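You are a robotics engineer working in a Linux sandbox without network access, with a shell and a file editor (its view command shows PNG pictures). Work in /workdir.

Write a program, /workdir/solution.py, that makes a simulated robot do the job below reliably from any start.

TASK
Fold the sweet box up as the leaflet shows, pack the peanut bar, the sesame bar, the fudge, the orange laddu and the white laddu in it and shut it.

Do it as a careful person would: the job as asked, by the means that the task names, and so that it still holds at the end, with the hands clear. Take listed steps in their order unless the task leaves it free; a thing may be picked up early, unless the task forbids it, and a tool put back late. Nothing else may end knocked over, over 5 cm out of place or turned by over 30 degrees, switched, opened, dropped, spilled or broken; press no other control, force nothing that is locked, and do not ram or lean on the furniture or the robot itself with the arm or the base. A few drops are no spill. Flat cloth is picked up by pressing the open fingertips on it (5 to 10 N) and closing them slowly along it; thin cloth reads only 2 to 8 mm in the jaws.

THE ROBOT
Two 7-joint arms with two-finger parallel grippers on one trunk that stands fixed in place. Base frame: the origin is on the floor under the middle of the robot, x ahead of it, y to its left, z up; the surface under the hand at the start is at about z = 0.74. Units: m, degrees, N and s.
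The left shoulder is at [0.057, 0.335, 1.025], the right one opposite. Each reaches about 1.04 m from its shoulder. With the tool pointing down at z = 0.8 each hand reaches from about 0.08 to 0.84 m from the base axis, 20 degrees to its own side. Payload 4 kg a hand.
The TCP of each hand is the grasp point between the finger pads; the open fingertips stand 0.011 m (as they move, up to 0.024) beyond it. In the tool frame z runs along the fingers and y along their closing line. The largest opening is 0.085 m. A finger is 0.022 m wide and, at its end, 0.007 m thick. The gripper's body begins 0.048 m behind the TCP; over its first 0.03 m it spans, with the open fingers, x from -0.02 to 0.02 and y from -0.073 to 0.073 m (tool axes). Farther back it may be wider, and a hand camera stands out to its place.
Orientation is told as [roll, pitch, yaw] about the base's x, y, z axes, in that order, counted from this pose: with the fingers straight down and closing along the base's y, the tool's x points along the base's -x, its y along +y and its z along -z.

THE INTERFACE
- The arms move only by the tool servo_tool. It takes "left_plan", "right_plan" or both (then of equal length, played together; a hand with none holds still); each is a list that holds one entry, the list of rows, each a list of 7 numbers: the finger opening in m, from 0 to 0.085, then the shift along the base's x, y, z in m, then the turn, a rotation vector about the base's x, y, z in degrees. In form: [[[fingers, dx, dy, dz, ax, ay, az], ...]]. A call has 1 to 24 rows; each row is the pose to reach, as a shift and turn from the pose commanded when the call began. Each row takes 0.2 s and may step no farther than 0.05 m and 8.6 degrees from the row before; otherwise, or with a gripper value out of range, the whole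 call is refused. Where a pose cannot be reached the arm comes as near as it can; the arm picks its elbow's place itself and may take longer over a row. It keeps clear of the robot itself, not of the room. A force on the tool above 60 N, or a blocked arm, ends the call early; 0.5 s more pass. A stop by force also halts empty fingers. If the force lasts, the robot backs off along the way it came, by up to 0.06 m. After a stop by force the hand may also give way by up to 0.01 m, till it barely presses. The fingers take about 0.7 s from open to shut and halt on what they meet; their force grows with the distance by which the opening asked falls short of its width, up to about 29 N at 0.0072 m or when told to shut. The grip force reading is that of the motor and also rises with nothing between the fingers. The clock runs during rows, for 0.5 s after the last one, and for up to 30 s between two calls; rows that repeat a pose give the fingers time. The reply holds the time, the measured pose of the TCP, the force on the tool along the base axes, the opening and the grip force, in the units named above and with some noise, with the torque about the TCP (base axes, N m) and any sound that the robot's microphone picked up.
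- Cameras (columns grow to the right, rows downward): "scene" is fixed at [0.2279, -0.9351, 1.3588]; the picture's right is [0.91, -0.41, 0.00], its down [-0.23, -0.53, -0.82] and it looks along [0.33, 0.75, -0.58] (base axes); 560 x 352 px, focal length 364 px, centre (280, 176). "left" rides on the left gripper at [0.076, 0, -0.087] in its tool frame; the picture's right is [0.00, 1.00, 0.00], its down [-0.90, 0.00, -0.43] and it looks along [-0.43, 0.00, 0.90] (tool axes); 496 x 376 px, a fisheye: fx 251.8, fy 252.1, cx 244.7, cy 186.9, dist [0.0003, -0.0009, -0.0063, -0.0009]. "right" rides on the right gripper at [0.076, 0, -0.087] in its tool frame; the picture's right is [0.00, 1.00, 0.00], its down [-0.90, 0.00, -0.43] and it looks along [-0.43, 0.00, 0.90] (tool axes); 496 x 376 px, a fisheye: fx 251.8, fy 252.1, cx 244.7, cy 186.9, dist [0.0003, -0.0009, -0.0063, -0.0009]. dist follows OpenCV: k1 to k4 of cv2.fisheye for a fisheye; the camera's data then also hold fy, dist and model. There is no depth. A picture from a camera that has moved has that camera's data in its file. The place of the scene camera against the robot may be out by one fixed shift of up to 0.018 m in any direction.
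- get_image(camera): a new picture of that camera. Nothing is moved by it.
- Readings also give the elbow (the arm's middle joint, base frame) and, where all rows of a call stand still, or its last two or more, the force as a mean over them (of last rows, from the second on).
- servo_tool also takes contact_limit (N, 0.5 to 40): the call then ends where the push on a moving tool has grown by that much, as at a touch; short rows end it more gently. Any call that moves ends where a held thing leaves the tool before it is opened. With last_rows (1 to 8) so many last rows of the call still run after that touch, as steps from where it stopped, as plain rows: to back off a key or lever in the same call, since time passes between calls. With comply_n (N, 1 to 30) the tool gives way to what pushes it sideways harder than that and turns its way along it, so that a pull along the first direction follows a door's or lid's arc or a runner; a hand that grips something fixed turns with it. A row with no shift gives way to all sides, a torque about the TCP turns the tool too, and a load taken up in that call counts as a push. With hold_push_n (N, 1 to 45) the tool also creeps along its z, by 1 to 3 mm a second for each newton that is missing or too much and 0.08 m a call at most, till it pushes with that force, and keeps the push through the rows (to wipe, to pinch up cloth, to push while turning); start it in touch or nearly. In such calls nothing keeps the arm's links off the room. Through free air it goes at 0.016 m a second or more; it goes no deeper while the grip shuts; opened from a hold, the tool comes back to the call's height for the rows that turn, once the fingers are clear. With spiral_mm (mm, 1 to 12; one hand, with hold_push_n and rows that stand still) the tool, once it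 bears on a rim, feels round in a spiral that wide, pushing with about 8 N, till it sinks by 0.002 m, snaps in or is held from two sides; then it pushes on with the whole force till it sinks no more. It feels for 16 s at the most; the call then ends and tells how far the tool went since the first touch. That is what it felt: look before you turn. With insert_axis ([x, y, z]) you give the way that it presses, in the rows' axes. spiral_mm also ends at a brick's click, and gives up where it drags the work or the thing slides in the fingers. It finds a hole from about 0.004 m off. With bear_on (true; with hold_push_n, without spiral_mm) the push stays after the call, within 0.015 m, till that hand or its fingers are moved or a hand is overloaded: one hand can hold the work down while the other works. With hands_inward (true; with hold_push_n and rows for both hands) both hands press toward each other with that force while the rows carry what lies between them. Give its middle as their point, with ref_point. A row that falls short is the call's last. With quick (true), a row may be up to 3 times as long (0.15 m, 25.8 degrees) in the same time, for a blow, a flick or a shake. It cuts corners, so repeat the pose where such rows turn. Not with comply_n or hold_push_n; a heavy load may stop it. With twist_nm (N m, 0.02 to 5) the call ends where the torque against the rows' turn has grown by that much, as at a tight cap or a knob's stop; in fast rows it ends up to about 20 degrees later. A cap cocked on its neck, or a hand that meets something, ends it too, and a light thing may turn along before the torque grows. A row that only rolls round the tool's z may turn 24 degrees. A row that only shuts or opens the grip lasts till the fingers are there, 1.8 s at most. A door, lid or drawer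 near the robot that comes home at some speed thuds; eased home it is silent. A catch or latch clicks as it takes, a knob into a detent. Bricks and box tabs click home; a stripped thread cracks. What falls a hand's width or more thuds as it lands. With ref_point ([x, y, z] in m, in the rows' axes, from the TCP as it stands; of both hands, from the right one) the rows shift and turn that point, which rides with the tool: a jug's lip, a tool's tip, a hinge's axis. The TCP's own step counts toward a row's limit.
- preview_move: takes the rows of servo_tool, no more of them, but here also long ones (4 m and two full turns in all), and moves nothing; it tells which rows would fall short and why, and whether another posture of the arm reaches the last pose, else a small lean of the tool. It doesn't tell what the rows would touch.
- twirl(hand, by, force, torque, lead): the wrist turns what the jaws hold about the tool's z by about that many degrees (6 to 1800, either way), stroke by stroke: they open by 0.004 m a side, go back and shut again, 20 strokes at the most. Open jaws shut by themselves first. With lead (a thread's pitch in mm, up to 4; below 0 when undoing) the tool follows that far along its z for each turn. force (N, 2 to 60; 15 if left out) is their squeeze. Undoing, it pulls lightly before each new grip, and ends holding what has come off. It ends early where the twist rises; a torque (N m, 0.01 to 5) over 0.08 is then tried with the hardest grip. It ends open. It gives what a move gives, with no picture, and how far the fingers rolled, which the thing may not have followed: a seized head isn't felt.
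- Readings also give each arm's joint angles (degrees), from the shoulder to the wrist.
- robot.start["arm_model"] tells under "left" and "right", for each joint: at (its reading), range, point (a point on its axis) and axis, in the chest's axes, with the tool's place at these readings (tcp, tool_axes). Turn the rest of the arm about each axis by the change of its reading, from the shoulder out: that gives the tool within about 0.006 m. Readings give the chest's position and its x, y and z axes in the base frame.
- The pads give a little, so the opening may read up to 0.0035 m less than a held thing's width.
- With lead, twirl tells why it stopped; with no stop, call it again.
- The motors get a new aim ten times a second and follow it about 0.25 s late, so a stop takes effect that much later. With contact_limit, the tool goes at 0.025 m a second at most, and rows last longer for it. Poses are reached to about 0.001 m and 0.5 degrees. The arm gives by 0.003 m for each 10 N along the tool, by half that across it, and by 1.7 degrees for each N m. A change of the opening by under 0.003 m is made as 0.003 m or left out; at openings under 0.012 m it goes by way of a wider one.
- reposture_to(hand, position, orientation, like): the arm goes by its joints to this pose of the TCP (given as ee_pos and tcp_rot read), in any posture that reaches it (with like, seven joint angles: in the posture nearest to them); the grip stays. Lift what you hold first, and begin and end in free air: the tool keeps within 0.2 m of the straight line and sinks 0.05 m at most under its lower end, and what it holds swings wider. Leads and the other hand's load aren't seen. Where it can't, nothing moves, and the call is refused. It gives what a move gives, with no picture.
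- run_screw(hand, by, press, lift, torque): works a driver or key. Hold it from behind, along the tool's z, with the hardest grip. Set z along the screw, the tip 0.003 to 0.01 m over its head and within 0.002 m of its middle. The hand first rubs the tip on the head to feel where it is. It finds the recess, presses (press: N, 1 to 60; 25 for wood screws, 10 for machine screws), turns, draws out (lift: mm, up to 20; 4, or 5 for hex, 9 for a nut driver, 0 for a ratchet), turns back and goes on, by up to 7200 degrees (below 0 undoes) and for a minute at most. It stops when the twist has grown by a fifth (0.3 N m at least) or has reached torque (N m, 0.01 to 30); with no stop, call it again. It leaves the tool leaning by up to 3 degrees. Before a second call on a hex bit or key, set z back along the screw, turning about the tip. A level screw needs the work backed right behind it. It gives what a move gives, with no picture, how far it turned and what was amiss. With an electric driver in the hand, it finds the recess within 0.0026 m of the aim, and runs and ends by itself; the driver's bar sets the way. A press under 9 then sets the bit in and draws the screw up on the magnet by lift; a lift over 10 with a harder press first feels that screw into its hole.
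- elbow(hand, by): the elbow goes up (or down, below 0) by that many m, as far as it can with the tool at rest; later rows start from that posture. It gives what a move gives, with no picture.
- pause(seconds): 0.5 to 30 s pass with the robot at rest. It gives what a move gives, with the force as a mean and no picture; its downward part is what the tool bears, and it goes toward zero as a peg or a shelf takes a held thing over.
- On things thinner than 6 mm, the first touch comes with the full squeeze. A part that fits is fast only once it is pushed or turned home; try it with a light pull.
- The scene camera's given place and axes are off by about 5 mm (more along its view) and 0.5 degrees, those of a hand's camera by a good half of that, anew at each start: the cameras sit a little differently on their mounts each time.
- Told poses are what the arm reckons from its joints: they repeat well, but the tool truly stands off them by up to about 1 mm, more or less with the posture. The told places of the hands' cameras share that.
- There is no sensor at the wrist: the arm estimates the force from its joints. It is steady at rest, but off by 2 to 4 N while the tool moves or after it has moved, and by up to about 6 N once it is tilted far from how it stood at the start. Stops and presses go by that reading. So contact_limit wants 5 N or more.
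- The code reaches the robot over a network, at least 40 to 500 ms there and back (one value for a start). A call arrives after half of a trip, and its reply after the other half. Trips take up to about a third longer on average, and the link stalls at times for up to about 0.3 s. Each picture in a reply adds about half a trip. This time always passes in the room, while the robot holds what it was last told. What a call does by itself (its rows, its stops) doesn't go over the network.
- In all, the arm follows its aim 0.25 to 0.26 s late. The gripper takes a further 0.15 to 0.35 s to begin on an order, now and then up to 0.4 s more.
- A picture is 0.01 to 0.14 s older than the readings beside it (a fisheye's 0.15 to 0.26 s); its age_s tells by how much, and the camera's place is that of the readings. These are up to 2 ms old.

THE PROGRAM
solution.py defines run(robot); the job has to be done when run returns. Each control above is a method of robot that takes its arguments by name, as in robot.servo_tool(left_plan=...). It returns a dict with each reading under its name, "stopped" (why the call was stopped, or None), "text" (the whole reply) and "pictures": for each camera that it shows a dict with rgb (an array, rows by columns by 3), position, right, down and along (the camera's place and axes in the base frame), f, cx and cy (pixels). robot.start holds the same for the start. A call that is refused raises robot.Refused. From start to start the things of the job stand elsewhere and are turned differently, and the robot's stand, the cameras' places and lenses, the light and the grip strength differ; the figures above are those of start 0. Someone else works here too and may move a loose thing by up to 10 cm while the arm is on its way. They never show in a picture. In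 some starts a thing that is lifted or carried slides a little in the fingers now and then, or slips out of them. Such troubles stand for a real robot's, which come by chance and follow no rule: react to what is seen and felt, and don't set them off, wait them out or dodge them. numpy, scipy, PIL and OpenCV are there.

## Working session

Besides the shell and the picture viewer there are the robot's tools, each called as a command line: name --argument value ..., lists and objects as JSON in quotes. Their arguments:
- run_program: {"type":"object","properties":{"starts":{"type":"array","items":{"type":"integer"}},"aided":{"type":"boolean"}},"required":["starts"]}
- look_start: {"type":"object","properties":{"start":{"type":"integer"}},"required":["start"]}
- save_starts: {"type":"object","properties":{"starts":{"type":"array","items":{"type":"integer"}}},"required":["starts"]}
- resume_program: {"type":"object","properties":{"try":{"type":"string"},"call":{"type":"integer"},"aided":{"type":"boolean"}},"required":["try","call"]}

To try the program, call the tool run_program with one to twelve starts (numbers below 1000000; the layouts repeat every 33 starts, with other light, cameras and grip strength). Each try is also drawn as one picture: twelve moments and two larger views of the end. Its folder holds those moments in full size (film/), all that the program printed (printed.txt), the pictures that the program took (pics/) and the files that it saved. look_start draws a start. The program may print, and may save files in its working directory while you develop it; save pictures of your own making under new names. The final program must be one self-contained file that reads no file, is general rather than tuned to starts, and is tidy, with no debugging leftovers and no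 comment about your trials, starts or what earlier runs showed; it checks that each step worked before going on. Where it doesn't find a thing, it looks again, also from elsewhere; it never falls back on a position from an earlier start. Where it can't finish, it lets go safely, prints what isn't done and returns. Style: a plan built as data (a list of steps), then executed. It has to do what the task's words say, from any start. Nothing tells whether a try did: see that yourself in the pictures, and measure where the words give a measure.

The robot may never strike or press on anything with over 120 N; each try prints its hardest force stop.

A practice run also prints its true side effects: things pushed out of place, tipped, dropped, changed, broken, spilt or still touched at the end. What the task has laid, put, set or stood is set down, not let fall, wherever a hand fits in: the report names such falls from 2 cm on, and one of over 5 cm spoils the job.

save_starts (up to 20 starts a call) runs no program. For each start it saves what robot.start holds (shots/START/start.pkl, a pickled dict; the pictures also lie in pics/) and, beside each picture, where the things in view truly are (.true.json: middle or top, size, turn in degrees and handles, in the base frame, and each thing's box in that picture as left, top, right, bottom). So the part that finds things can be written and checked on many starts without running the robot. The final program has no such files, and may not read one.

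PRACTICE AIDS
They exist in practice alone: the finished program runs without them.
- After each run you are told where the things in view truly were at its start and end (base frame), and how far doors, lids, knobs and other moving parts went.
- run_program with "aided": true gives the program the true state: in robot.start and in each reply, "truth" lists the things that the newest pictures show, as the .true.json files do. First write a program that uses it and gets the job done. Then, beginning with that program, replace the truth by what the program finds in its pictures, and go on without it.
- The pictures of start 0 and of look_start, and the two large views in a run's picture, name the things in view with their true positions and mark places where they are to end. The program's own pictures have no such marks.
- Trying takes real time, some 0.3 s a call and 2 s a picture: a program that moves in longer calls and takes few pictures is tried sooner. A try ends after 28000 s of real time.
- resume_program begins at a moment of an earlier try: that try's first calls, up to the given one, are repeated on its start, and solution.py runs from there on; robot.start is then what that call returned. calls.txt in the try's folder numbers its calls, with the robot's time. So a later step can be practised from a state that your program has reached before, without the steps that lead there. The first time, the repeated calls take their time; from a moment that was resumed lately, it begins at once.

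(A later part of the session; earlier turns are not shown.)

run_program --starts '[993,998,1001,1006,1010,1015,1017,1018]' --aided true

```text
start 993: the program ran to its end; ended at 590 s after 395 calls; force stops 0; side effects: none; picture: runs/079_start993/film.png
truly, at the start (base frame, m): sweet box middle [0.57, -0.239, 0.741], turned 172.0 degrees; peanut bar middle [0.498, 0.151, 0.75], turned -3.0 degrees; sweet box inside top [0.57, -0.241, 0.743], turned 172.0 degrees; sesame bar middle [0.698, 0.043, 0.75], turned 9.0 degrees; fudge middle [0.813, -0.026, 0.751], turned 92.0 degrees; orange laddu middle [0.601, 0.072, 0.756], turned 17.0 degrees; white laddu middle [0.5, 0.028, 0.756], turned 155.0 degrees; sweet box right side middle [0.454, -0.223, 0.741], turned to 0.0 degrees (shut 90.0, open 0.0); sweet box right front ear middle [0.472, -0.101, 0.741], turned to -0.0 degrees (shut 90.0, open 0.0); sweet box front wall middle [0.588, -0.118, 0.741], turned to -0.0 degrees (shut 90.0, open 0.0); sweet box right back ear middle [0.437, -0.343, 0.741], turned to 0.0 degrees (shut 90.0, open 0.0); sweet box wall top middle [0.592, -0.09, 0.741], turned to -0.0 degrees (shut 90.0, open 0.0); sweet box back wall middle [0.552, -0.36, 0.741], turned to -0.0 degrees (shut 90.0, open 0.0); sweet box inner wall middle [0.596, -0.062, 0.741], turned to 0.0 degrees (shut 90.0, open 0.0); sweet box left side middle [0.686, -0.256, 0.741], turned to 0.0 degrees (shut 90.0, open 0.0); sweet box left front ear middle [0.703, -0.135, 0.741], turned to -0.0 degrees (shut 90.0, open 0.0)
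truly, at the end (base frame, m): sweet box inside top [0.52, -0.159, 0.743], turned 179.0 degrees; sweet box wall top middle [0.522, -0.064, 0.793], turned to 89.7 degrees (shut 90.0, open 0.0); sweet box front wall middle [0.522, -0.061, 0.767], turned to 89.4 degrees (shut 90.0, open 0.0); sweet box inner wall middle [0.522, -0.068, 0.767], turned to 89.5 degrees (shut 90.0, open 0.0); sweet box lid flap middle [0.522, -0.072, 0.769], turned to 87.2 degrees (shut 90.0, open 0.0); sweet box back wall middle [0.518, -0.255, 0.767], turned to 88.2 degrees (shut 90.0, open 0.0); sweet box lid middle [0.52, -0.164, 0.791], turned to 92.6 degrees (shut 90.0, open 0.0); sweet box right lid wing middle [0.433, -0.16, 0.771], turned to 89.8 degrees (shut 90.0, open 0.0); sweet box right side middle [0.428, -0.156, 0.767], turned to 89.3 degrees (shut 90.0, open 0.0); sweet box left lid wing middle [0.607, -0.163, 0.771], turned to 89.1 degrees (shut 90.0, open 0.0); sweet box left side middle [0.612, -0.159, 0.767], turned to 89.3 degrees (shut 90.0, open 0.0)
truly, parts that move: sweet box right side turns from 90 (shut) to 0 (open) degrees: 0 at the start, 0 to 161.4 on the way, 89.3 at the end; sweet box right front ear turns from 90 (shut) to 0 (open) degrees: -0 at the start, -78.9 to 133.5 on the way, 89.6 at the end; sweet box front wall turns from 90 (shut) to 0 (open) degrees: -0 at the start, -0 to 92 on the way, 89.4 at the end; sweet box right back ear turns from 90 (shut) to 0 (open) degrees: 0 at the start, -78.9 to 172 on the way, 89.5 at the end; sweet box wall top turns from 90 (shut) to 0 (open) degrees: -0 at the start, -0 to 92.6 on the way, 89.7 at the end; sweet box back wall turns from 90 (shut) to 0 (open) degrees: -0 at the start, -1 to 90.5 on the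 way, 88.2 at the end; sweet box inner wall turns from 90 (shut) to 0 (open) degrees: 0 at the start, 0 to 120.5 on the way, 89.5 at the end; sweet box left side turns from 90 (shut) to 0 (open) degrees: 0 at the start, 0 to 161.2 on the way, 89.3 at the end

start 998: the program ran to its end; ended at 750 s after 398 calls; force stops 0; side effects: none; picture: runs/079_start998/film.png
truly, at the start (base frame, m): sweet box middle [0.621, -0.279, 0.741], turned -165.0 degrees; peanut bar middle [0.556, 0.202, 0.75], turned -46.0 degrees; sweet box inside top [0.621, -0.281, 0.743], turned -165.0 degrees; sesame bar middle [0.851, 0.179, 0.75], turned -44.0 degrees; fudge middle [0.542, 0.027, 0.751], turned -146.0 degrees; orange laddu middle [0.658, 0.17, 0.756], turned -67.0 degrees; white laddu middle [0.707, 0.003, 0.756], turned -107.0 degrees; sweet box right front ear middle [0.475, -0.192, 0.741], turned to -0.0 degrees (shut 90.0, open 0.0); sweet box front wall middle [0.588, -0.161, 0.741], turned to -0.0 degrees (shut 90.0, open 0.0); sweet box wall top middle [0.581, -0.134, 0.741], turned to -0.0 degrees (shut 90.0, open 0.0); sweet box right side middle [0.508, -0.31, 0.741], turned to 0.0 degrees (shut 90.0, open 0.0); sweet box inner wall middle [0.573, -0.106, 0.741], turned to 0.0 degrees (shut 90.0, open 0.0); sweet box left front ear middle [0.701, -0.13, 0.741], turned to -0.0 degrees (shut 90.0, open 0.0); sweet box right back ear middle [0.54, -0.428, 0.741], turned to 0.0 degrees (shut 90.0, open 0.0); sweet box left side middle [0.734, -0.248, 0.741], turned to 0.0 degrees (shut 90.0, open 0.0); sweet box back wall middle [0.653, -0.397, 0.741], turned to -0.0 degrees (shut 90.0, open 0.0)
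truly, at the end (base frame, m): sweet box inside top [0.568, -0.111, 0.743], turned 179.0 degrees; sweet box wall top middle [0.569, -0.015, 0.793], turned to 88.1 degrees (shut 90.0, open 0.0); sweet box front wall middle [0.569, -0.012, 0.767], turned to 89.4 degrees (shut 90.0, open 0.0); sweet box inner wall middle [0.569, -0.019, 0.768], turned to 91.1 degrees (shut 90.0, open 0.0); sweet box lid flap middle [0.569, -0.024, 0.768], turned to 86.5 degrees (shut 90.0, open 0.0); sweet box back wall middle [0.567, -0.206, 0.767], turned to 87.8 degrees (shut 90.0, open 0.0); sweet box lid middle [0.568, -0.116, 0.791], turned to 93.4 degrees (shut 90.0, open 0.0); sweet box right lid wing middle [0.482, -0.112, 0.77], turned to 92.9 degrees (shut 90.0, open 0.0); sweet box right side middle [0.477, -0.108, 0.767], turned to 89.4 degrees (shut 90.0, open 0.0); sweet box left lid wing middle [0.655, -0.114, 0.77], turned to 90.0 degrees (shut 90.0, open 0.0); sweet box left side middle [0.66, -0.11, 0.767], turned to 89.4 degrees (shut 90.0, open 0.0)
truly, parts that move: sweet box right front ear turns from 90 (shut) to 0 (open) degrees: -0 at the start, -78.9 to 133.9 on the way, 89.6 at the end; sweet box front wall turns from 90 (shut) to 0 (open) degrees: -0 at the start, -0 to 91.8 on the way, 89.4 at the end; sweet box wall top turns from 90 (shut) to 0 (open) degrees: -0 at the start, -0 to 90.8 on the way, 88.1 at the end; sweet box right side turns from 90 (shut) to 0 (open) degrees: 0 at the start, 0 to 161.4 on the way, 89.4 at the end; sweet box inner wall turns from 90 (shut) to 0 (open) degrees: 0 at the start, 0 to 122.9 on the way, 91.1 at the end; sweet box left front ear turns from 90 (shut) to 0 (open) degrees: -0 at the start, -72.7 to 132.4 on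 the way, 89.6 at the end; sweet box right back ear turns from 90 (shut) to 0 (open) degrees: 0 at the start, -78.9 to 172 on the way, 89.8 at the end; sweet box left side turns from 90 (shut) to 0 (open) degrees: 0 at the start, 0 to 160.1 on the way, 89.4 at the end

start 1001: the program ran to its end; ended at 641 s after 385 calls; force stops 0; side effects: none; picture: runs/079_start1001/film.png
truly, at the start (base frame, m): sweet box middle [0.61, -0.193, 0.741], turned 147.0 degrees; peanut bar middle [0.835, 0.095, 0.75], turned 15.0 degrees; sweet box inside top [0.609, -0.194, 0.743], turned 147.0 degrees; sesame bar middle [0.545, 0.177, 0.75], turned -168.0 degrees; fudge middle [0.545, 0.054, 0.751], turned -153.0 degrees; orange laddu middle [0.63, 0.093, 0.756], turned -47.0 degrees; white laddu middle [0.724, 0.192, 0.756], turned 73.0 degrees; sweet box right side middle [0.512, -0.129, 0.741], turned to 0.0 degrees (shut 90.0, open 0.0); sweet box right back ear middle [0.446, -0.231, 0.741], turned to 0.0 degrees (shut 90.0, open 0.0); sweet box back wall middle [0.544, -0.295, 0.741], turned to -0.0 degrees (shut 90.0, open 0.0); sweet box right front ear middle [0.579, -0.026, 0.741], turned to -0.0 degrees (shut 90.0, open 0.0); sweet box front wall middle [0.677, -0.09, 0.741], turned to -0.0 degrees (shut 90.0, open 0.0); sweet box right lid wing middle [0.388, -0.338, 0.741], turned to 0.0 degrees (shut 90.0, open 0.0); sweet box wall top middle [0.693, -0.066, 0.741], turned to -0.0 degrees (shut 90.0, open 0.0); sweet box left side middle [0.709, -0.257, 0.741], turned to 0.0 degrees (shut 90.0, open 0.0); sweet box lid middle [0.48, -0.393, 0.741], turned to 0.0 degrees (shut 90.0, open 0.0)
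truly, at the end (base frame, m): sweet box inside top [0.518, -0.155, 0.743], turned 179.0 degrees; sweet box wall top middle [0.519, -0.06, 0.792], turned to 92.0 degrees (shut 90.0, open 0.0); sweet box front wall middle [0.519, -0.057, 0.767], turned to 89.4 degrees (shut 90.0, open 0.0); sweet box inner wall middle [0.519, -0.064, 0.767], turned to 87.2 degrees (shut 90.0, open 0.0); sweet box lid flap middle [0.519, -0.068, 0.768], turned to 86.4 degrees (shut 90.0, open 0.0); sweet box back wall middle [0.517, -0.251, 0.767], turned to 87.6 degrees (shut 90.0, open 0.0); sweet box lid middle [0.518, -0.161, 0.791], turned to 93.3 degrees (shut 90.0, open 0.0); sweet box right lid wing middle [0.433, -0.156, 0.771], turned to 94.3 degrees (shut 90.0, open 0.0); sweet box right side middle [0.427, -0.152, 0.767], turned to 89.6 degrees (shut 90.0, open 0.0); sweet box left lid wing middle [0.606, -0.158, 0.771], turned to 89.1 degrees (shut 90.0, open 0.0); sweet box left side middle [0.61, -0.154, 0.767], turned to 89.6 degrees (shut 90.0, open 0.0)
truly, parts that move: sweet box right side turns from 90 (shut) to 0 (open) degrees: 0 at the start, 0 to 161.4 on the way, 89.6 at the end; sweet box right back ear turns from 90 (shut) to 0 (open) degrees: 0 at the start, -78.9 to 172 on the way, 89.4 at the end; sweet box back wall turns from 90 (shut) to 0 (open) degrees: -0 at the start, -0.6 to 90.5 on the way, 87.6 at the end; sweet box right front ear turns from 90 (shut) to 0 (open) degrees: -0 at the start, -78.9 to 134.1 on the way, 89.6 at the end; sweet box front wall turns from 90 (shut) to 0 (open) degrees: -0 at the start, -0 to 91.6 on the way, 89.4 at the end; sweet box right lid wing turns from 90 (shut) to 0 (open) degrees: 0 at the start, 0 to 172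 on the way, 94.3 at the end; sweet box wall top turns from 90 (shut) to 0 (open) degrees: -0 at the start, -0 to 93.6 on the way, 92 at the end; sweet box left side turns from 90 (shut) to 0 (open) degrees: 0 at the start, 0 to 160.6 on the way, 89.6 at the end

start 1006: the program ran to its end; ended at 569 s after 384 calls; force stops 0; side effects: none; picture: runs/079_start1006/film.png
truly, at the start (base frame, m): sweet box middle [0.584, -0.238, 0.741], turned -144.0 degrees; peanut bar middle [0.792, -0.013, 0.75], turned -168.0 degrees; sweet box inside top [0.585, -0.24, 0.743], turned -144.0 degrees; sesame bar middle [0.66, 0.057, 0.75], turned -141.0 degrees; fudge middle [0.623, 0.208, 0.751], turned 151.0 degrees; orange laddu middle [0.506, 0.028, 0.756], turned 53.0 degrees; white laddu middle [0.497, 0.117, 0.756], turned -111.0 degrees; sweet box right side middle [0.489, -0.306, 0.741], turned to 0.0 degrees (shut 90.0, open 0.0); sweet box right front ear middle [0.417, -0.207, 0.741], turned to -0.0 degrees (shut 90.0, open 0.0); sweet box front wall middle [0.512, -0.139, 0.741], turned to -0.0 degrees (shut 90.0, open 0.0); sweet box wall top middle [0.496, -0.115, 0.741], turned to -0.0 degrees (shut 90.0, open 0.0); sweet box inner wall middle [0.479, -0.092, 0.741], turned to 0.0 degrees (shut 90.0, open 0.0); sweet box right back ear middle [0.56, -0.405, 0.741], turned to 0.0 degrees (shut 90.0, open 0.0); sweet box back wall middle [0.655, -0.337, 0.741], turned to -0.0 degrees (shut 90.0, open 0.0); sweet box left side middle [0.679, -0.17, 0.741], turned to 0.0 degrees (shut 90.0, open 0.0); sweet box left front ear middle [0.607, -0.07, 0.741], turned to -0.0 degrees (shut 90.0, open 0.0)
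truly, at the end (base frame, m): sweet box inside top [0.524, -0.153, 0.743], turned 179.0 degrees; sweet box wall top middle [0.525, -0.058, 0.793], turned to 88.9 degrees (shut 90.0, open 0.0); sweet box front wall middle [0.525, -0.054, 0.767], turned to 89.4 degrees (shut 90.0, open 0.0); sweet box inner wall middle [0.525, -0.062, 0.768], turned to 90.3 degrees (shut 90.0, open 0.0); sweet box lid flap middle [0.525, -0.066, 0.768], turned to 86.4 degrees (shut 90.0, open 0.0); sweet box back wall middle [0.523, -0.249, 0.767], turned to 87.8 degrees (shut 90.0, open 0.0); sweet box lid middle [0.524, -0.158, 0.791], turned to 93.4 degrees (shut 90.0, open 0.0); sweet box right lid wing middle [0.437, -0.154, 0.77], turned to 90.7 degrees (shut 90.0, open 0.0); sweet box right side middle [0.432, -0.15, 0.767], turned to 89.4 degrees (shut 90.0, open 0.0); sweet box left lid wing middle [0.612, -0.156, 0.77], turned to 88.7 degrees (shut 90.0, open 0.0); sweet box left side middle [0.616, -0.152, 0.767], turned to 89.4 degrees (shut 90.0, open 0.0)
truly, parts that move: sweet box right side turns from 90 (shut) to 0 (open) degrees: 0 at the start, 0 to 161.6 on the way, 89.4 at the end; sweet box right front ear turns from 90 (shut) to 0 (open) degrees: -0 at the start, -78.9 to 132.4 on the way, 89.6 at the end; sweet box front wall turns from 90 (shut) to 0 (open) degrees: -0 at the start, -0 to 91.8 on the way, 89.4 at the end; sweet box wall top turns from 90 (shut) to 0 (open) degrees: -0 at the start, -0 to 91.8 on the way, 88.9 at the end; sweet box inner wall turns from 90 (shut) to 0 (open) degrees: 0 at the start, 0 to 120.7 on the way, 90.3 at the end; sweet box right back ear turns from 90 (shut) to 0 (open) degrees: 0 at the start, -78.9 to 172 on the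 way, 89.8 at the end; sweet box back wall turns from 90 (shut) to 0 (open) degrees: -0 at the start, -0.6 to 90.5 on the way, 87.8 at the end; sweet box left side turns from 90 (shut) to 0 (open) degrees: 0 at the start, 0 to 161 on the way, 89.4 at the end

start 1010: the program ran to its end; ended at 690 s after 412 calls; force stops 0; side effects: sesame bar was let fall 4 cm into its place; picture: runs/079_start1010/film.png
truly, at the start (base frame, m): sweet box middle [0.599, -0.271, 0.741], turned 170.0 degrees; peanut bar middle [0.577, 0.024, 0.75], turned -92.0 degrees; sweet box inside top [0.598, -0.273, 0.743], turned 170.0 degrees; sesame bar middle [0.807, -0.012, 0.75], turned 16.0 degrees; fudge middle [0.459, 0.102, 0.751], turned 53.0 degrees; orange laddu middle [0.705, -0.027, 0.756], turned 117.0 degrees; white laddu middle [0.427, -0.076, 0.756], turned 117.0 degrees; sweet box right back ear middle [0.462, -0.37, 0.741], turned to 0.0 degrees (shut 90.0, open 0.0); sweet box back wall middle [0.577, -0.391, 0.741], turned to -0.0 degrees (shut 90.0, open 0.0); sweet box right side middle [0.483, -0.25, 0.741], turned to 0.0 degrees (shut 90.0, open 0.0); sweet box right lid wing middle [0.449, -0.49, 0.741], turned to 0.0 degrees (shut 90.0, open 0.0); sweet box lid middle [0.555, -0.506, 0.741], turned to 0.0 degrees (shut 90.0, open 0.0); sweet box left back ear middle [0.692, -0.412, 0.741], turned to 0.0 degrees (shut 90.0, open 0.0); sweet box left side middle [0.714, -0.292, 0.741], turned to 0.0 degrees (shut 90.0, open 0.0); sweet box right front ear middle [0.506, -0.129, 0.741], turned to -0.0 degrees (shut 90.0, open 0.0); sweet box left lid wing middle [0.66, -0.529, 0.741], turned to 0.0 degrees (shut 90.0, open 0.0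)
truly, at the end (base frame, m): sweet box middle [0.47, -0.19, 0.741], turned 180.0 degrees; peanut bar middle [0.501, -0.228, 0.753], turned 180.0 degrees; sweet box inside top [0.47, -0.192, 0.743], turned 180.0 degrees; sesame bar middle [0.526, -0.153, 0.763], turned 135.0 degrees; fudge middle [0.459, 0.102, 0.751], turned 53.0 degrees; orange laddu middle [0.705, -0.027, 0.756], turned 117.0 degrees; white laddu middle [0.531, 0.121, 0.756], turned 139.0 degrees; sweet box lid flap middle [0.468, -0.504, 0.864], turned to 43.5 degrees (shut 90.0, open 0.0); sweet box left lid wing middle [0.556, -0.41, 0.824], turned to 89.1 degrees (shut 90.0, open 0.0); sweet box right lid wing middle [0.383, -0.409, 0.824], turned to 94.8 degrees (shut 90.0, open 0.0); sweet box lid middle [0.468, -0.415, 0.804], turned to 0.1 degrees (shut 90.0, open 0.0); sweet box wall top middle [0.47, -0.097, 0.793], turned to 89.5 degrees (shut 90.0, open 0.0); sweet box front wall middle [0.47, -0.093, 0.767], turned to 89.4 degrees (shut 90.0, open 0.0); sweet box inner wall middle [0.47, -0.1, 0.767], turned to 89.7 degrees (shut 90.0, open 0.0); sweet box left front ear middle [0.533, -0.097, 0.767], turned to 89.6 degrees (shut 90.0, open 0.0); sweet box back wall middle [0.469, -0.31, 0.753], turned to 26.0 degrees (shut 90.0, open 0.0)
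truly, parts that move: sweet box right back ear turns from 90 (shut) to 0 (open) degrees: 0 at the start, -78.9 to 172 on the way, 89.2 at the end; sweet box back wall turns from 90 (shut) to 0 (open) degrees: -0 at the start, -1 to 26.1 on the way, 26 at the end; sweet box right side turns from 90 (shut) to 0 (open) degrees: 0 at the start, 0 to 161.6 on the way, 89.3 at the end; sweet box right lid wing turns from 90 (shut) to 0 (open) degrees: 0 at the start, 0 to 172 on the way, 94.8 at the end; sweet box lid turns from 90 (shut) to 0 (open) degrees: 0 at the start, -1.6 to 7.6 on the way, 0.1 at the end; sweet box left back ear turns from 90 (shut) to 0 (open) degrees: 0 at the start, -78.9 to 172 on the way, 88.9 at the end; sweet box left side turns from 90 (shut) to 0 (open) degrees: 0 at the start, 0 to 161.4 on the way, 89.3 at the end; sweet box right front ear turns from 90 (shut) to 0 (open) degrees: -0 at the start, -78.9 to 133.1 on the way, 89.6 at the end

start 1015: the program ran to its end; ended at 657 s after 417 calls; force stops 0; side effects: none; picture: runs/079_start1015/film.png
truly, at the start (base frame, m): sweet box middle [0.649, -0.227, 0.741], turned -180.0 degrees; peanut bar middle [0.791, 0.273, 0.75], turned 2.0 degrees; sweet box inside top [0.649, -0.228, 0.743], turned -180.0 degrees; sesame bar middle [0.796, 0.085, 0.75], turned 179.0 degrees; fudge middle [0.968, 0.068, 0.751], turned -98.0 degrees; orange laddu middle [0.728, 0.105, 0.756], turned -65.0 degrees; white laddu middle [0.714, 0.24, 0.756], turned 57.0 degrees; sweet box right front ear middle [0.531, -0.105, 0.741], turned to -0.0 degrees (shut 90.0, open 0.0); sweet box right side middle [0.532, -0.227, 0.741], turned to 0.0 degrees (shut 90.0, open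 0.0); sweet box front wall middle [0.648, -0.104, 0.741], turned to -0.0 degrees (shut 90.0, open 0.0); sweet box wall top middle [0.648, -0.075, 0.741], turned to -0.0 degrees (shut 90.0, open 0.0); sweet box inner wall middle [0.648, -0.047, 0.741], turned to 0.0 degrees (shut 90.0, open 0.0); sweet box right back ear middle [0.533, -0.349, 0.741], turned to 0.0 degrees (shut 90.0, open 0.0); sweet box back wall middle [0.65, -0.349, 0.741], turned to -0.0 degrees (shut 90.0, open 0.0); sweet box left front ear middle [0.765, -0.103, 0.741], turned to -0.0 degrees (shut 90.0, open 0.0); sweet box left side middle [0.766, -0.226, 0.741], turned to 0.0 degrees (shut 90.0, open 0.0)
truly, at the end (base frame, m): sweet box inside top [0.586, -0.074, 0.743], turned 180.0 degrees; sweet box wall top middle [0.586, 0.021, 0.793], turned to 87.1 degrees (shut 90.0, open 0.0); sweet box front wall middle [0.586, 0.024, 0.767], turned to 89.4 degrees (shut 90.0, open 0.0); sweet box inner wall middle [0.586, 0.017, 0.768], turned to 92.1 degrees (shut 90.0, open 0.0); sweet box lid flap middle [0.586, 0.013, 0.768], turned to 86.7 degrees (shut 90.0, open 0.0); sweet box back wall middle [0.586, -0.17, 0.767], turned to 87.9 degrees (shut 90.0, open 0.0); sweet box lid middle [0.586, -0.079, 0.791], turned to 93.1 degrees (shut 90.0, open 0.0); sweet box right lid wing middle [0.5, -0.076, 0.771], turned to 93.0 degrees (shut 90.0, open 0.0); sweet box right side middle [0.494, -0.073, 0.767], turned to 89.4 degrees (shut 90.0, open 0.0); sweet box left lid wing middle [0.673, -0.076, 0.771], turned to 89.1 degrees (shut 90.0, open 0.0); sweet box left side middle [0.678, -0.073, 0.767], turned to 89.4 degrees (shut 90.0, open 0.0)
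truly, parts that move: sweet box right front ear turns from 90 (shut) to 0 (open) degrees: -0 at the start, -78.9 to 133.2 on the way, 89.6 at the end; sweet box right side turns from 90 (shut) to 0 (open) degrees: 0 at the start, 0 to 161.4 on the way, 89.4 at the end; sweet box front wall turns from 90 (shut) to 0 (open) degrees: -0 at the start, -0 to 92.3 on the way, 89.4 at the end; sweet box wall top turns from 90 (shut) to 0 (open) degrees: -0 at the start, -0 to 89.6 on the way, 87.1 at the end; sweet box inner wall turns from 90 (shut) to 0 (open) degrees: 0 at the start, 0 to 121 on the way, 92.1 at the end; sweet box right back ear turns from 90 (shut) to 0 (open) degrees: 0 at the start, -78.9 to 172 on the way, 89.5 at the end; sweet box back wall turns from 90 (shut) to 0 (open) degrees: -0 at the start, -1.4 to 90.5 on the way, 87.9 at the end; sweet box left front ear turns from 90 (shut) to 0 (open) degrees: -0 at the start, -73.6 to 133.7 on the way, 89.6 at the end

start 1017: the program ran to its end; ended at 620 s after 375 calls; force stops 0; side effects: none; picture: runs/079_start1017/film.png
truly, at the start (base frame, m): sweet box middle [0.573, -0.265, 0.741], turned 179.0 degrees; peanut bar middle [0.648, 0.063, 0.75], turned 45.0 degrees; sweet box inside top [0.573, -0.267, 0.743], turned 179.0 degrees; sesame bar middle [0.775, -0.005, 0.75], turned 148.0 degrees; fudge middle [0.547, 0.063, 0.751], turned 117.0 degrees; orange laddu middle [0.558, 0.239, 0.756], turned 4.0 degrees; white laddu middle [0.826, 0.159, 0.756], turned -86.0 degrees; sweet box right side middle [0.455, -0.263, 0.741], turned to 0.0 degrees (shut 90.0, open 0.0); sweet box right back ear middle [0.453, -0.385, 0.741], turned to 0.0 degrees (shut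 90.0, open 0.0); sweet box back wall middle [0.57, -0.388, 0.741], turned to -0.0 degrees (shut 90.0, open 0.0); sweet box right front ear middle [0.458, -0.14, 0.741], turned to -0.0 degrees (shut 90.0, open 0.0); sweet box front wall middle [0.575, -0.143, 0.741], turned to -0.0 degrees (shut 90.0, open 0.0); sweet box left side middle [0.69, -0.268, 0.741], turned to 0.0 degrees (shut 90.0, open 0.0); sweet box left back ear middle [0.687, -0.39, 0.741], turned to 0.0 degrees (shut 90.0, open 0.0); sweet box wall top middle [0.576, -0.114, 0.741], turned to -0.0 degrees (shut 90.0, open 0.0); sweet box right lid wing middle [0.46, -0.506, 0.741], turned to 0.0 degrees (shut 90.0, open 0.0)
truly, at the end (base frame, m): sweet box inside top [0.526, -0.146, 0.743], turned 180.0 degrees; sweet box wall top middle [0.526, -0.05, 0.793], turned to 89.7 degrees (shut 90.0, open 0.0); sweet box front wall middle [0.526, -0.047, 0.767], turned to 89.4 degrees (shut 90.0, open 0.0); sweet box inner wall middle [0.526, -0.054, 0.767], turned to 89.5 degrees (shut 90.0, open 0.0); sweet box lid flap middle [0.526, -0.059, 0.769], turned to 86.5 degrees (shut 90.0, open 0.0); sweet box back wall middle [0.525, -0.242, 0.767], turned to 87.6 degrees (shut 90.0, open 0.0); sweet box lid middle [0.526, -0.151, 0.791], turned to 93.2 degrees (shut 90.0, open 0.0); sweet box right lid wing middle [0.439, -0.147, 0.771], turned to 89.9 degrees (shut 90.0, open 0.0); sweet box right side middle [0.434, -0.143, 0.767], turned to 89.4 degrees (shut 90.0, open 0.0); sweet box left lid wing middle [0.613, -0.148, 0.771], turned to 89.4 degrees (shut 90.0, open 0.0); sweet box left side middle [0.617, -0.144, 0.767], turned to 89.4 degrees (shut 90.0, open 0.0); leaflet middle [0.924,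 -0.293, 0.873], turned -81.0 degrees
truly, parts that move: sweet box right side turns from 90 (shut) to 0 (open) degrees: 0 at the start, 0 to 161.3 on the way, 89.4 at the end; sweet box right back ear turns from 90 (shut) to 0 (open) degrees: 0 at the start, -78.8 to 172 on the way, 89.5 at the end; sweet box back wall turns from 90 (shut) to 0 (open) degrees: -0 at the start, -0.6 to 90.5 on the way, 87.6 at the end; sweet box right front ear turns from 90 (shut) to 0 (open) degrees: -0 at the start, -78.9 to 132.9 on the way, 89.6 at the end; sweet box front wall turns from 90 (shut) to 0 (open) degrees: -0 at the start, -0 to 91.7 on the way, 89.4 at the end; sweet box left side turns from 90 (shut) to 0 (open) degrees: 0 at the start, 0 to 161.3 on the way, 89.4 at the end; sweet box left back ear turns from 90 (shut) to 0 (open) degrees: 0 at the start, -78.7 to 172 on the way, 89.5 at the end; sweet box wall top turns from 90 (shut) to 0 (open) degrees: -0 at the start, -0 to 92.7 on the way, 89.7 at the end

start 1018: the program ran to its end; ended at 596 s after 390 calls; force stops 0; side effects: none; picture: runs/079_start1018/film.png
truly, at the start (base frame, m): sweet box middle [0.578, -0.043, 0.741], turned -175.0 degrees; peanut bar middle [0.718, 0.148, 0.75], turned 42.0 degrees; sweet box inside top [0.578, -0.045, 0.743], turned -175.0 degrees; sesame bar middle [0.894, 0.159, 0.75], turned -14.0 degrees; fudge middle [0.773, 0.291, 0.751], turned 177.0 degrees; orange laddu middle [0.611, 0.351, 0.756], turned -93.0 degrees; white laddu middle [0.564, 0.218, 0.756], turned 1.0 degrees; sweet box back wall middle [0.59, -0.165, 0.741], turned to -0.0 degrees (shut 90.0, open 0.0); sweet box right back ear middle [0.473, -0.176,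 0.741], turned to 0.0 degrees (shut 90.0, open 0.0); sweet box right side middle [0.462, -0.054, 0.741], turned to 0.0 degrees (shut 90.0, open 0.0); sweet box left back ear middle [0.706, -0.153, 0.741], turned to 0.0 degrees (shut 90.0, open 0.0); sweet box left side middle [0.695, -0.032, 0.741], turned to 0.0 degrees (shut 90.0, open 0.0); sweet box lid middle [0.601, -0.281, 0.741], turned to 0.0 degrees (shut 90.0, open 0.0); sweet box right lid wing middle [0.495, -0.295, 0.741], turned to 0.0 degrees (shut 90.0, open 0.0); sweet box front wall middle [0.567, 0.078, 0.741], turned to -0.0 degrees (shut 90.0, open 0.0); sweet box right front ear middle [0.45, 0.068, 0.741], turned to -0.0 degrees (shut 90.0, open 0.0)
truly, at the end (base frame, m): sweet box wall top middle [0.52, -0.06, 0.793], turned to 88.8 degrees (shut 90.0, open 0.0); sweet box front wall middle [0.52, -0.056, 0.767], turned to 89.4 degrees (shut 90.0, open 0.0); sweet box lid flap middle [0.52, -0.068, 0.77], turned to 86.9 degrees (shut 90.0, open 0.0); sweet box inner wall middle [0.52, -0.063, 0.768], turned to 90.3 degrees (shut 90.0, open 0.0); sweet box back wall middle [0.518, -0.251, 0.767], turned to 87.5 degrees (shut 90.0, open 0.0); sweet box lid middle [0.519, -0.16, 0.792], turned to 92.8 degrees (shut 90.0, open 0.0); sweet box right lid wing middle [0.432, -0.156, 0.772], turned to 88.8 degrees (shut 90.0, open 0.0); sweet box right side middle [0.427, -0.153, 0.767], turned to 89.3 degrees (shut 90.0, open 0.0); sweet box left lid wing middle [0.606, -0.158, 0.772], turned to 88.7 degrees (shut 90.0, open 0.0); sweet box left side middle [0.611, -0.154, 0.767], turned to 89.3 degrees (shut 90.0, open 0.0); leaflet middle [0.913, -0.148, 0.873], turned -104.0 degrees
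truly, parts that move: sweet box back wall turns from 90 (shut) to 0 (open) degrees: -0 at the start, -1.1 to 90.5 on the way, 87.5 at the end; sweet box right back ear turns from 90 (shut) to 0 (open) degrees: 0 at the start, -78.4 to 172 on the way, 89.5 at the end; sweet box right side turns from 90 (shut) to 0 (open) degrees: 0 at the start, 0 to 161.2 on the way, 89.3 at the end; sweet box left back ear turns from 90 (shut) to 0 (open) degrees: 0 at the start, -75.5 to 172 on the way, 89.5 at the end; sweet box left side turns from 90 (shut) to 0 (open) degrees: 0 at the start, 0 to 160.6 on the way, 89.3 at the end; sweet box lid turns from 90 (shut) to 0 (open) degrees: 0 at the start, -1.9 to 92.8 on the way, 92.8 at the end; sweet box right lid wing turns from 90 (shut) to 0 (open) degrees: 0 at the start, 0 to 166.8 on the way, 88.8 at the end; sweet box front wall turns from 90 (shut) to 0 (open) degrees: -0 at the start, -0 to 91.4 on the way, 89.4 at the end
```

```bash
cd /workdir && grep -E "^(XX|== DONE|!G|!J)" runs/079*/log.txt | cut -c1-150; sed -n '/== 21/,$p' runs/079_start1010/log.txt | cut -c1-170
```

```text
runs/079_start1001/log.txt:!J 284 left -6 52 -14 108 -13 -30 21
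runs/079_start1001/log.txt:!J 285 left -7 56 -14 107 -12 -34 20
runs/079_start1001/log.txt:!J 286 left -5 48 -12 106 -15 -24 21
runs/079_start1001/log.txt:== DONE t 641
runs/079_start1006/log.txt:!J 293 left 14 48 0 97 -4 -3 4
runs/079_start1006/log.txt:!J 294 left 13 52 -1 97 -4 -6 4
runs/079_start1006/log.txt:!J 295 left 14 45 0 95 -4 3 4
runs/079_start1006/log.txt:== DONE t 569
runs/079_start1010/log.txt:!J 325 left 21 48 -1 97 -2 -3 2
runs/079_start1010/log.txt:!J 326 left 21 52 -1 97 -2 -6 2
runs/079_start1010/log.txt:!J 327 left 21 45 0 94 -2 3 2
runs/079_start1010/log.txt:XX 338 pack the sesame bar: the sesame bar hasn't arrived
runs/079_start1010/log.txt:XX 362 pack the sesame bar: not found: sesame bar
runs/079_start1010/log.txt:XX 386 pack the sesame bar: not found: sesame bar
runs/079_start1010/log.txt:XX 410 pack the sesame bar: not found: sesame bar
runs/079_start1010/log.txt:XX FAILED
runs/079_start1015/log.txt:!J 180 right -61 61 -42 122 -34 6 -11
runs/079_start1015/log.txt:!J 216 left 32 56 -29 84 28 5 30
runs/079_start1015/log.txt:!J 219 left 34 60 -24 86 29 -2 31
runs/079_start1015/log.txt:!J 220 left 33 58 -26 86 29 0 30
runs/079_start1015/log.txt:!J 222 left 33 60 -25 86 28 -1 30
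runs/079_start1015/log.txt:!J 223 left 33 60 -25 86 29 -2 31
runs/079_start1015/log.txt:!J 224 left 34 54 -26 86 26 4 29
runs/079_start1015/log.txt:!J 264 right 43 65 19 24 26 118 -24
runs/079_start1015/log.txt:XX 303 pack the sesame bar: the sesame bar has been moved
runs/079_start1015/log.txt:!J 323 left 21 46 1 102 -3 7 3
runs/079_start1015/log.txt:!J 324 left 21 46 1 102 -3 7 3
runs/079_start1015/log.txt:!J 352 left 20 48 8 118 7 -37 -10
runs/079_start1015/log.txt:!J 353 left 20 53 8 118 6 -41 -10
runs/079_start1015/log.txt:!J 354 left 20 43 7 117 7 -30 -10
runs/079_start1015/log.txt:== DONE t 656
runs/079_start1017/log.txt:== DONE t 620
runs/079_start1018/log.txt:!J 289 left 15 49 2 89 5 8 -8
runs/079_start1018/log.txt:== DONE t 596
runs/079_start993/log.txt:!J 238 left 48 61 -19 76 31 7 15
runs/079_start993/log.txt:!J 242 left 48 61 -20 76 31 8 15
runs/079_start993/log.txt:!J 325 left 18 48 2 97 32 -3 -33
runs/079_start993/log.txt:!J 326 left 20 52 6 97 30 -7 -33
runs/079_start993/log.txt:!J 327 left 14 45 -4 94 32 4 -31
runs/079_start993/log.txt:== DONE t 590
runs/079_start998/log.txt:!J 5 right -33 64 -52 56 47 78 171
runs/079_start998/log.txt:!J 315 left 38 60 46 108 36 -40 -62
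runs/079_start998/log.txt:!J 316 left 38 65 46 108 32 -43 -61
runs/079_start998/log.txt:!J 317 left 38 55 46 107 43 -36 -65
runs/079_start998/log.txt:!J 319 left 30 57 48 69 134 -62 -152
runs/079_start998/log.txt:!J 321 left 22 71 48 39 135 -82 -165
runs/079_start998/log.txt:!J 323 left 22 73 48 41 134 -78 -164
runs/079_start998/log.txt:!J 324 left 22 73 48 41 134 -79 -164
runs/079_start998/log.txt:!J 325 left 56 66 36 45 147 -76 -120
runs/079_start998/log.txt:!J 326 left 56 68 36 46 146 -73 -120
runs/079_start998/log.txt:!J 327 left 56 64 35 43 148 -80 -121
runs/079_start998/log.txt:!J 330 left 54 61 37 33 148 -91 -124
runs/079_start998/log.txt:!J 331 left 50 62 38 19 147 -103 -128
runs/079_start998/log.txt:== DONE t 749
== 21 pack the peanut bar (call 294, t 469)
  295 pack:2 t474 L-35,56,85 fl(-2 4 -1) R-0,-276,231 *box-4,9,1
 V297 0.78 at [ 470.6 -190.9 -0.5] err [ 1.1 -1. -0.4] f=48/44
  298 find_again:7 t477 L155,287,90 *bw26
 S299 peanut 1.00 e[0, 0]
  300 carry:4 t480 L188,274,44
 A301 0.84 [0. 1.]
  302 carry:6 t482 L188,273,8
  303 close_on:5 t484 L187,274,8 w39.7 g1
  304 close_on:5 t486 L187,274,9 w40.0 g1
  305 close_on:5 t488 L187,273,8 w39.7 g1
  306 close_on:5 t490 L187,273,8 w39.2 g2 fl(-2 3 -1)
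  307 carry:11 t494 L31,-38,40 fl(-2 3 -2)
  308 carry:14 t497 L31,-39,12 fl(-2 3 -1)
  309 carry:17 t500 L31,-39,90 fl(-3 2 -1)
 A310 0.87 [0. 0.]
== 22 pack the sesame bar (call 310, t 500)
  311 pack:2 t504 L-35,56,86 fl(-2 3 -0) R-0,-276,231
 V313 0.80 at [ 470.2 -190. -0.3] err [ 0.8 -0.1 -0.2]
  314 find_again:7 t507 L312,191,79 fl(-4 1 -0)
 S315 sesame 1.04 e[-1, 0]
  316 find_again:7 t510 L310,191,79 fl(-4 1 -1)
 S317 sesame 1.04 e[-1, 0]
  318 carry:4 t514 L337,173,49 fl(-3 1 -2)
 A319 0.91 [0. 0.]
  320 carry:6 t517 L337,173,13 fl(-3 0 -0)
  321 close_on:5 t519 L337,173,13 w39.7 g0 fl(-3 1 -0)
  322 close_on:5 t521 L338,173,13 w39.7 g1 fl(-3 1 -1)
  323 close_on:5 t522 L338,173,13 w39.7 g1 fl(-3 1 -2)
  324 close_on:5 t525 L337,173,13 w39.7 g1
!J 325 left 21 48 -1 97 -2 -3 2
  325 carry:11 t530 L237,267,42 fl(-4 1 -2)
!J 326 left 21 52 -1 97 -2 -6 2
  326 carry:14 t532 L237,266,13 fl(-3 1 0)
!J 327 left 21 45 0 94 -2 3 2
  327 carry:17 t534 L237,266,89 fl(-5 1 -2)
 A328 0.93 [ 4. -1.]
  329 find_again:7 t537 L200,281,89
 S330 sesame 1.03 e[0, 1]
  331 carry:4 t540 L234,268,42
 A332 0.76 [0. 0.]
  333 carry:6 t542 L235,268,5
  334 close_on:5 t544 L235,268,6 w40.0 g1 fl(-2 3 -1)
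  335 carry:11 t549 L-28,-37,41
  336 carry:14 t551 L-29,-36,8
  337 carry:17 t554 L-29,-36,90 fl(-1 3 -2)
 A338
XX 338 pack the sesame bar: the sesame bar hasn't arrived
  340 let_go:9 t557 L-28,-37,169 fl(-2 3 -0) R0,-276,312
  341 find_box:5 t561 L-68,129,169 fl(-3 2 0) R-16,-169,182
 V343 0.93 at [ 469.9 -189.8 -0.3] err [0.2 0.2 0. ]
 V343 0.93 at [ 469.9 -189.8 -0.3] err [0.2 0.2 0. ]
  344 pack:2 t565 L-34,57,85 fl(-3 1 0) R0,-276,231
 V346 0.80 at [ 471. -190.3 -0.4] err [ 1.3 -0.1 -0.1]
  347 find_again:7 t568 L-49,-9,90 fl(-3 3 -0)
 S348
  349 find_sweets:5 t572 L40,380,218 fl(-4 2 -2)
 S350 orange 0.96 e[-1, 2] white 0.97 e[-1, 2]
  351 find_sweets:5 t576 L229,382,218 fl(-3 0 -1)
 S352 orange 0.96 e[-1, 2] white 0.97 e[-1, 2]
  353 find_sweets:5 t581 L41,211,218 fl(-3 3 0)
 S354 white 0.97 e[-1, 2] fudge 0.89 e[-2, 2] orange 0.97 e[-2, 2]
  355 find_sweets:5 t585 L65,540,219 fl(-3 -0 -0)
 S356 white 0.97 e[-1, 2] orange 0.97 e[-2, 2] fudge 0.93 e[-1, 0]
  357 find_sweets:5 t590 L278,512,218
 S358 white 0.97 e[-1, 2] orange 0.97 e[-2, 2] fudge 0.93 e[-1, 0]
  359 find_sweets:5 t594 L201,191,218
 S360 white 0.97 e[-1, 2] orange 0.97 e[-2, 2] fudge 0.93 e[-1, 0]
  361 find_sweets:5 t598 L-11,340,225
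 S362 orange 0.97 e[-2, 2] fudge 0.93 e[-1, 0] white 0.99 e[0, 2]
XX 362 pack the sesame bar: not found: sesame bar
  364 let_go:9 t603 L-11,340,225 R0,-274,312
  365 find_box:5 t605 L-68,129,168 R-15,-170,182
 V367 0.90 at [ 470. -189.6 -0.3] err [0.4 0.4 0. ]
 V367 0.91 at [ 470. -189.6 -0.3] err [0.4 0.4 0. ]
  368 pack:2 t609 L-35,56,85 R0,-276,231
 V370 0.78 at [ 470.9 -190.1 -0.4] err [ 1.3 0. -0.1]
  371 find_again:7 t612 L-49,-9,89 fl(-3 3 -1)
 S372
  373 find_sweets:5 t616 L39,380,218 fl(-3 2 -0)
 S374 fudge 0.77 e[-1, 3] orange 0.97 e[-1, 1] white 0.97 e[-1, 2]
  375 find_sweets:5 t620 L230,382,218 fl(-5 3 -1)
 S376 fudge 0.77 e[-1, 3] orange 0.97 e[-1, 1] white 0.97 e[-1, 2]
  377 find_sweets:5 t624 L41,210,218 fl(-2 3 -0)
 S378 white 0.97 e[-1, 2] fudge 0.89 e[-1, 2] orange 0.97 e[-1, 2]
  379 find_sweets:5 t629 L66,541,219 fl(-3 1 -1)
 S380 orange 0.97 e[-1, 2] fudge 0.92 e[-1, 0] white 0.97 e[-1, 1]
  381 find_sweets:5 t633 L278,512,218 fl(-2 3 -2)
 S382 orange 0.97 e[-1, 2] fudge 0.92 e[-1, 0] white 0.97 e[-1, 1]
  383 find_sweets:5 t637 L200,191,218 fl(-3 2 -1)
 S384 orange 0.97 e[-1, 2] fudge 0.92 e[-1, 0] white 0.97 e[-1, 1]
  385 find_sweets:5 t642 L-11,340,225
 S386 orange 0.97 e[-1, 2] fudge 0.92 e[-1, 1] white 0.99 e[0, 2]
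XX 386 pack the sesame bar: not found: sesame bar
  388 let_go:9 t646 L-11,340,224 R0,-275,312
  389 find_box:5 t649 L-68,129,168 R-15,-170,182
 V391 0.88 at [ 469.9 -189.4 -0.3] err [0.2 0.6 0. ]
 V391 0.88 at [ 469.9 -189.4 -0.3] err [0.2 0.6 0. ]
  392 pack:2 t653 L-34,56,84 fl(-3 2 -1) R0,-276,231
 V394 0.79 at [ 470.9 -190.3 -0.4] err [ 1.3 -0.1 -0.1]
  395 find_again:7 t656 L-49,-9,89 fl(-2 3 -1)
 S396
  397 find_sweets:5 t660 L39,381,218
 S398 fudge 0.78 e[-1, 2] orange 0.97 e[-1, 1] white 0.97 e[-1, 1]
  399 find_sweets:5 t664 L229,382,218 fl(-3 2 -1)
 S400 fudge 0.78 e[-1, 2] orange 0.97 e[-1, 1] white 0.97 e[-1, 1]
  401 find_sweets:5 t668 L41,211,218 fl(-2 3 -2)
 S402 white 0.97 e[-1, 1] fudge 0.89 e[-1, 2] orange 0.97 e[-1, 2]
  403 find_sweets:5 t672 L66,541,220 fl(-4 2 1)
 S404 orange 0.97 e[-1, 2] fudge 0.90 e[-1, -1] white 0.98 e[-1, 0]
  405 find_sweets:5 t677 L278,512,218 fl(-3 1 -0)
 S406 orange 0.97 e[-1, 2] fudge 0.90 e[-1, -1] white 0.98 e[-1, 0]
  407 find_sweets:5 t681 L201,192,218
 S408 orange 0.97 e[-1, 2] fudge 0.90 e[-1, -1] white 0.98 e[-1, 0]
  409 find_sweets:5 t685 L-11,339,225
 S410 fudge 0.93 e[-1, 1] orange 0.97 e[-1, 1] white 0.99 e[0, 2]
XX 410 pack the sesame bar: not found: sesame bar
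  412 let_go:9 t690 L-11,339,224 R0,-274,312
XX FAILED
```

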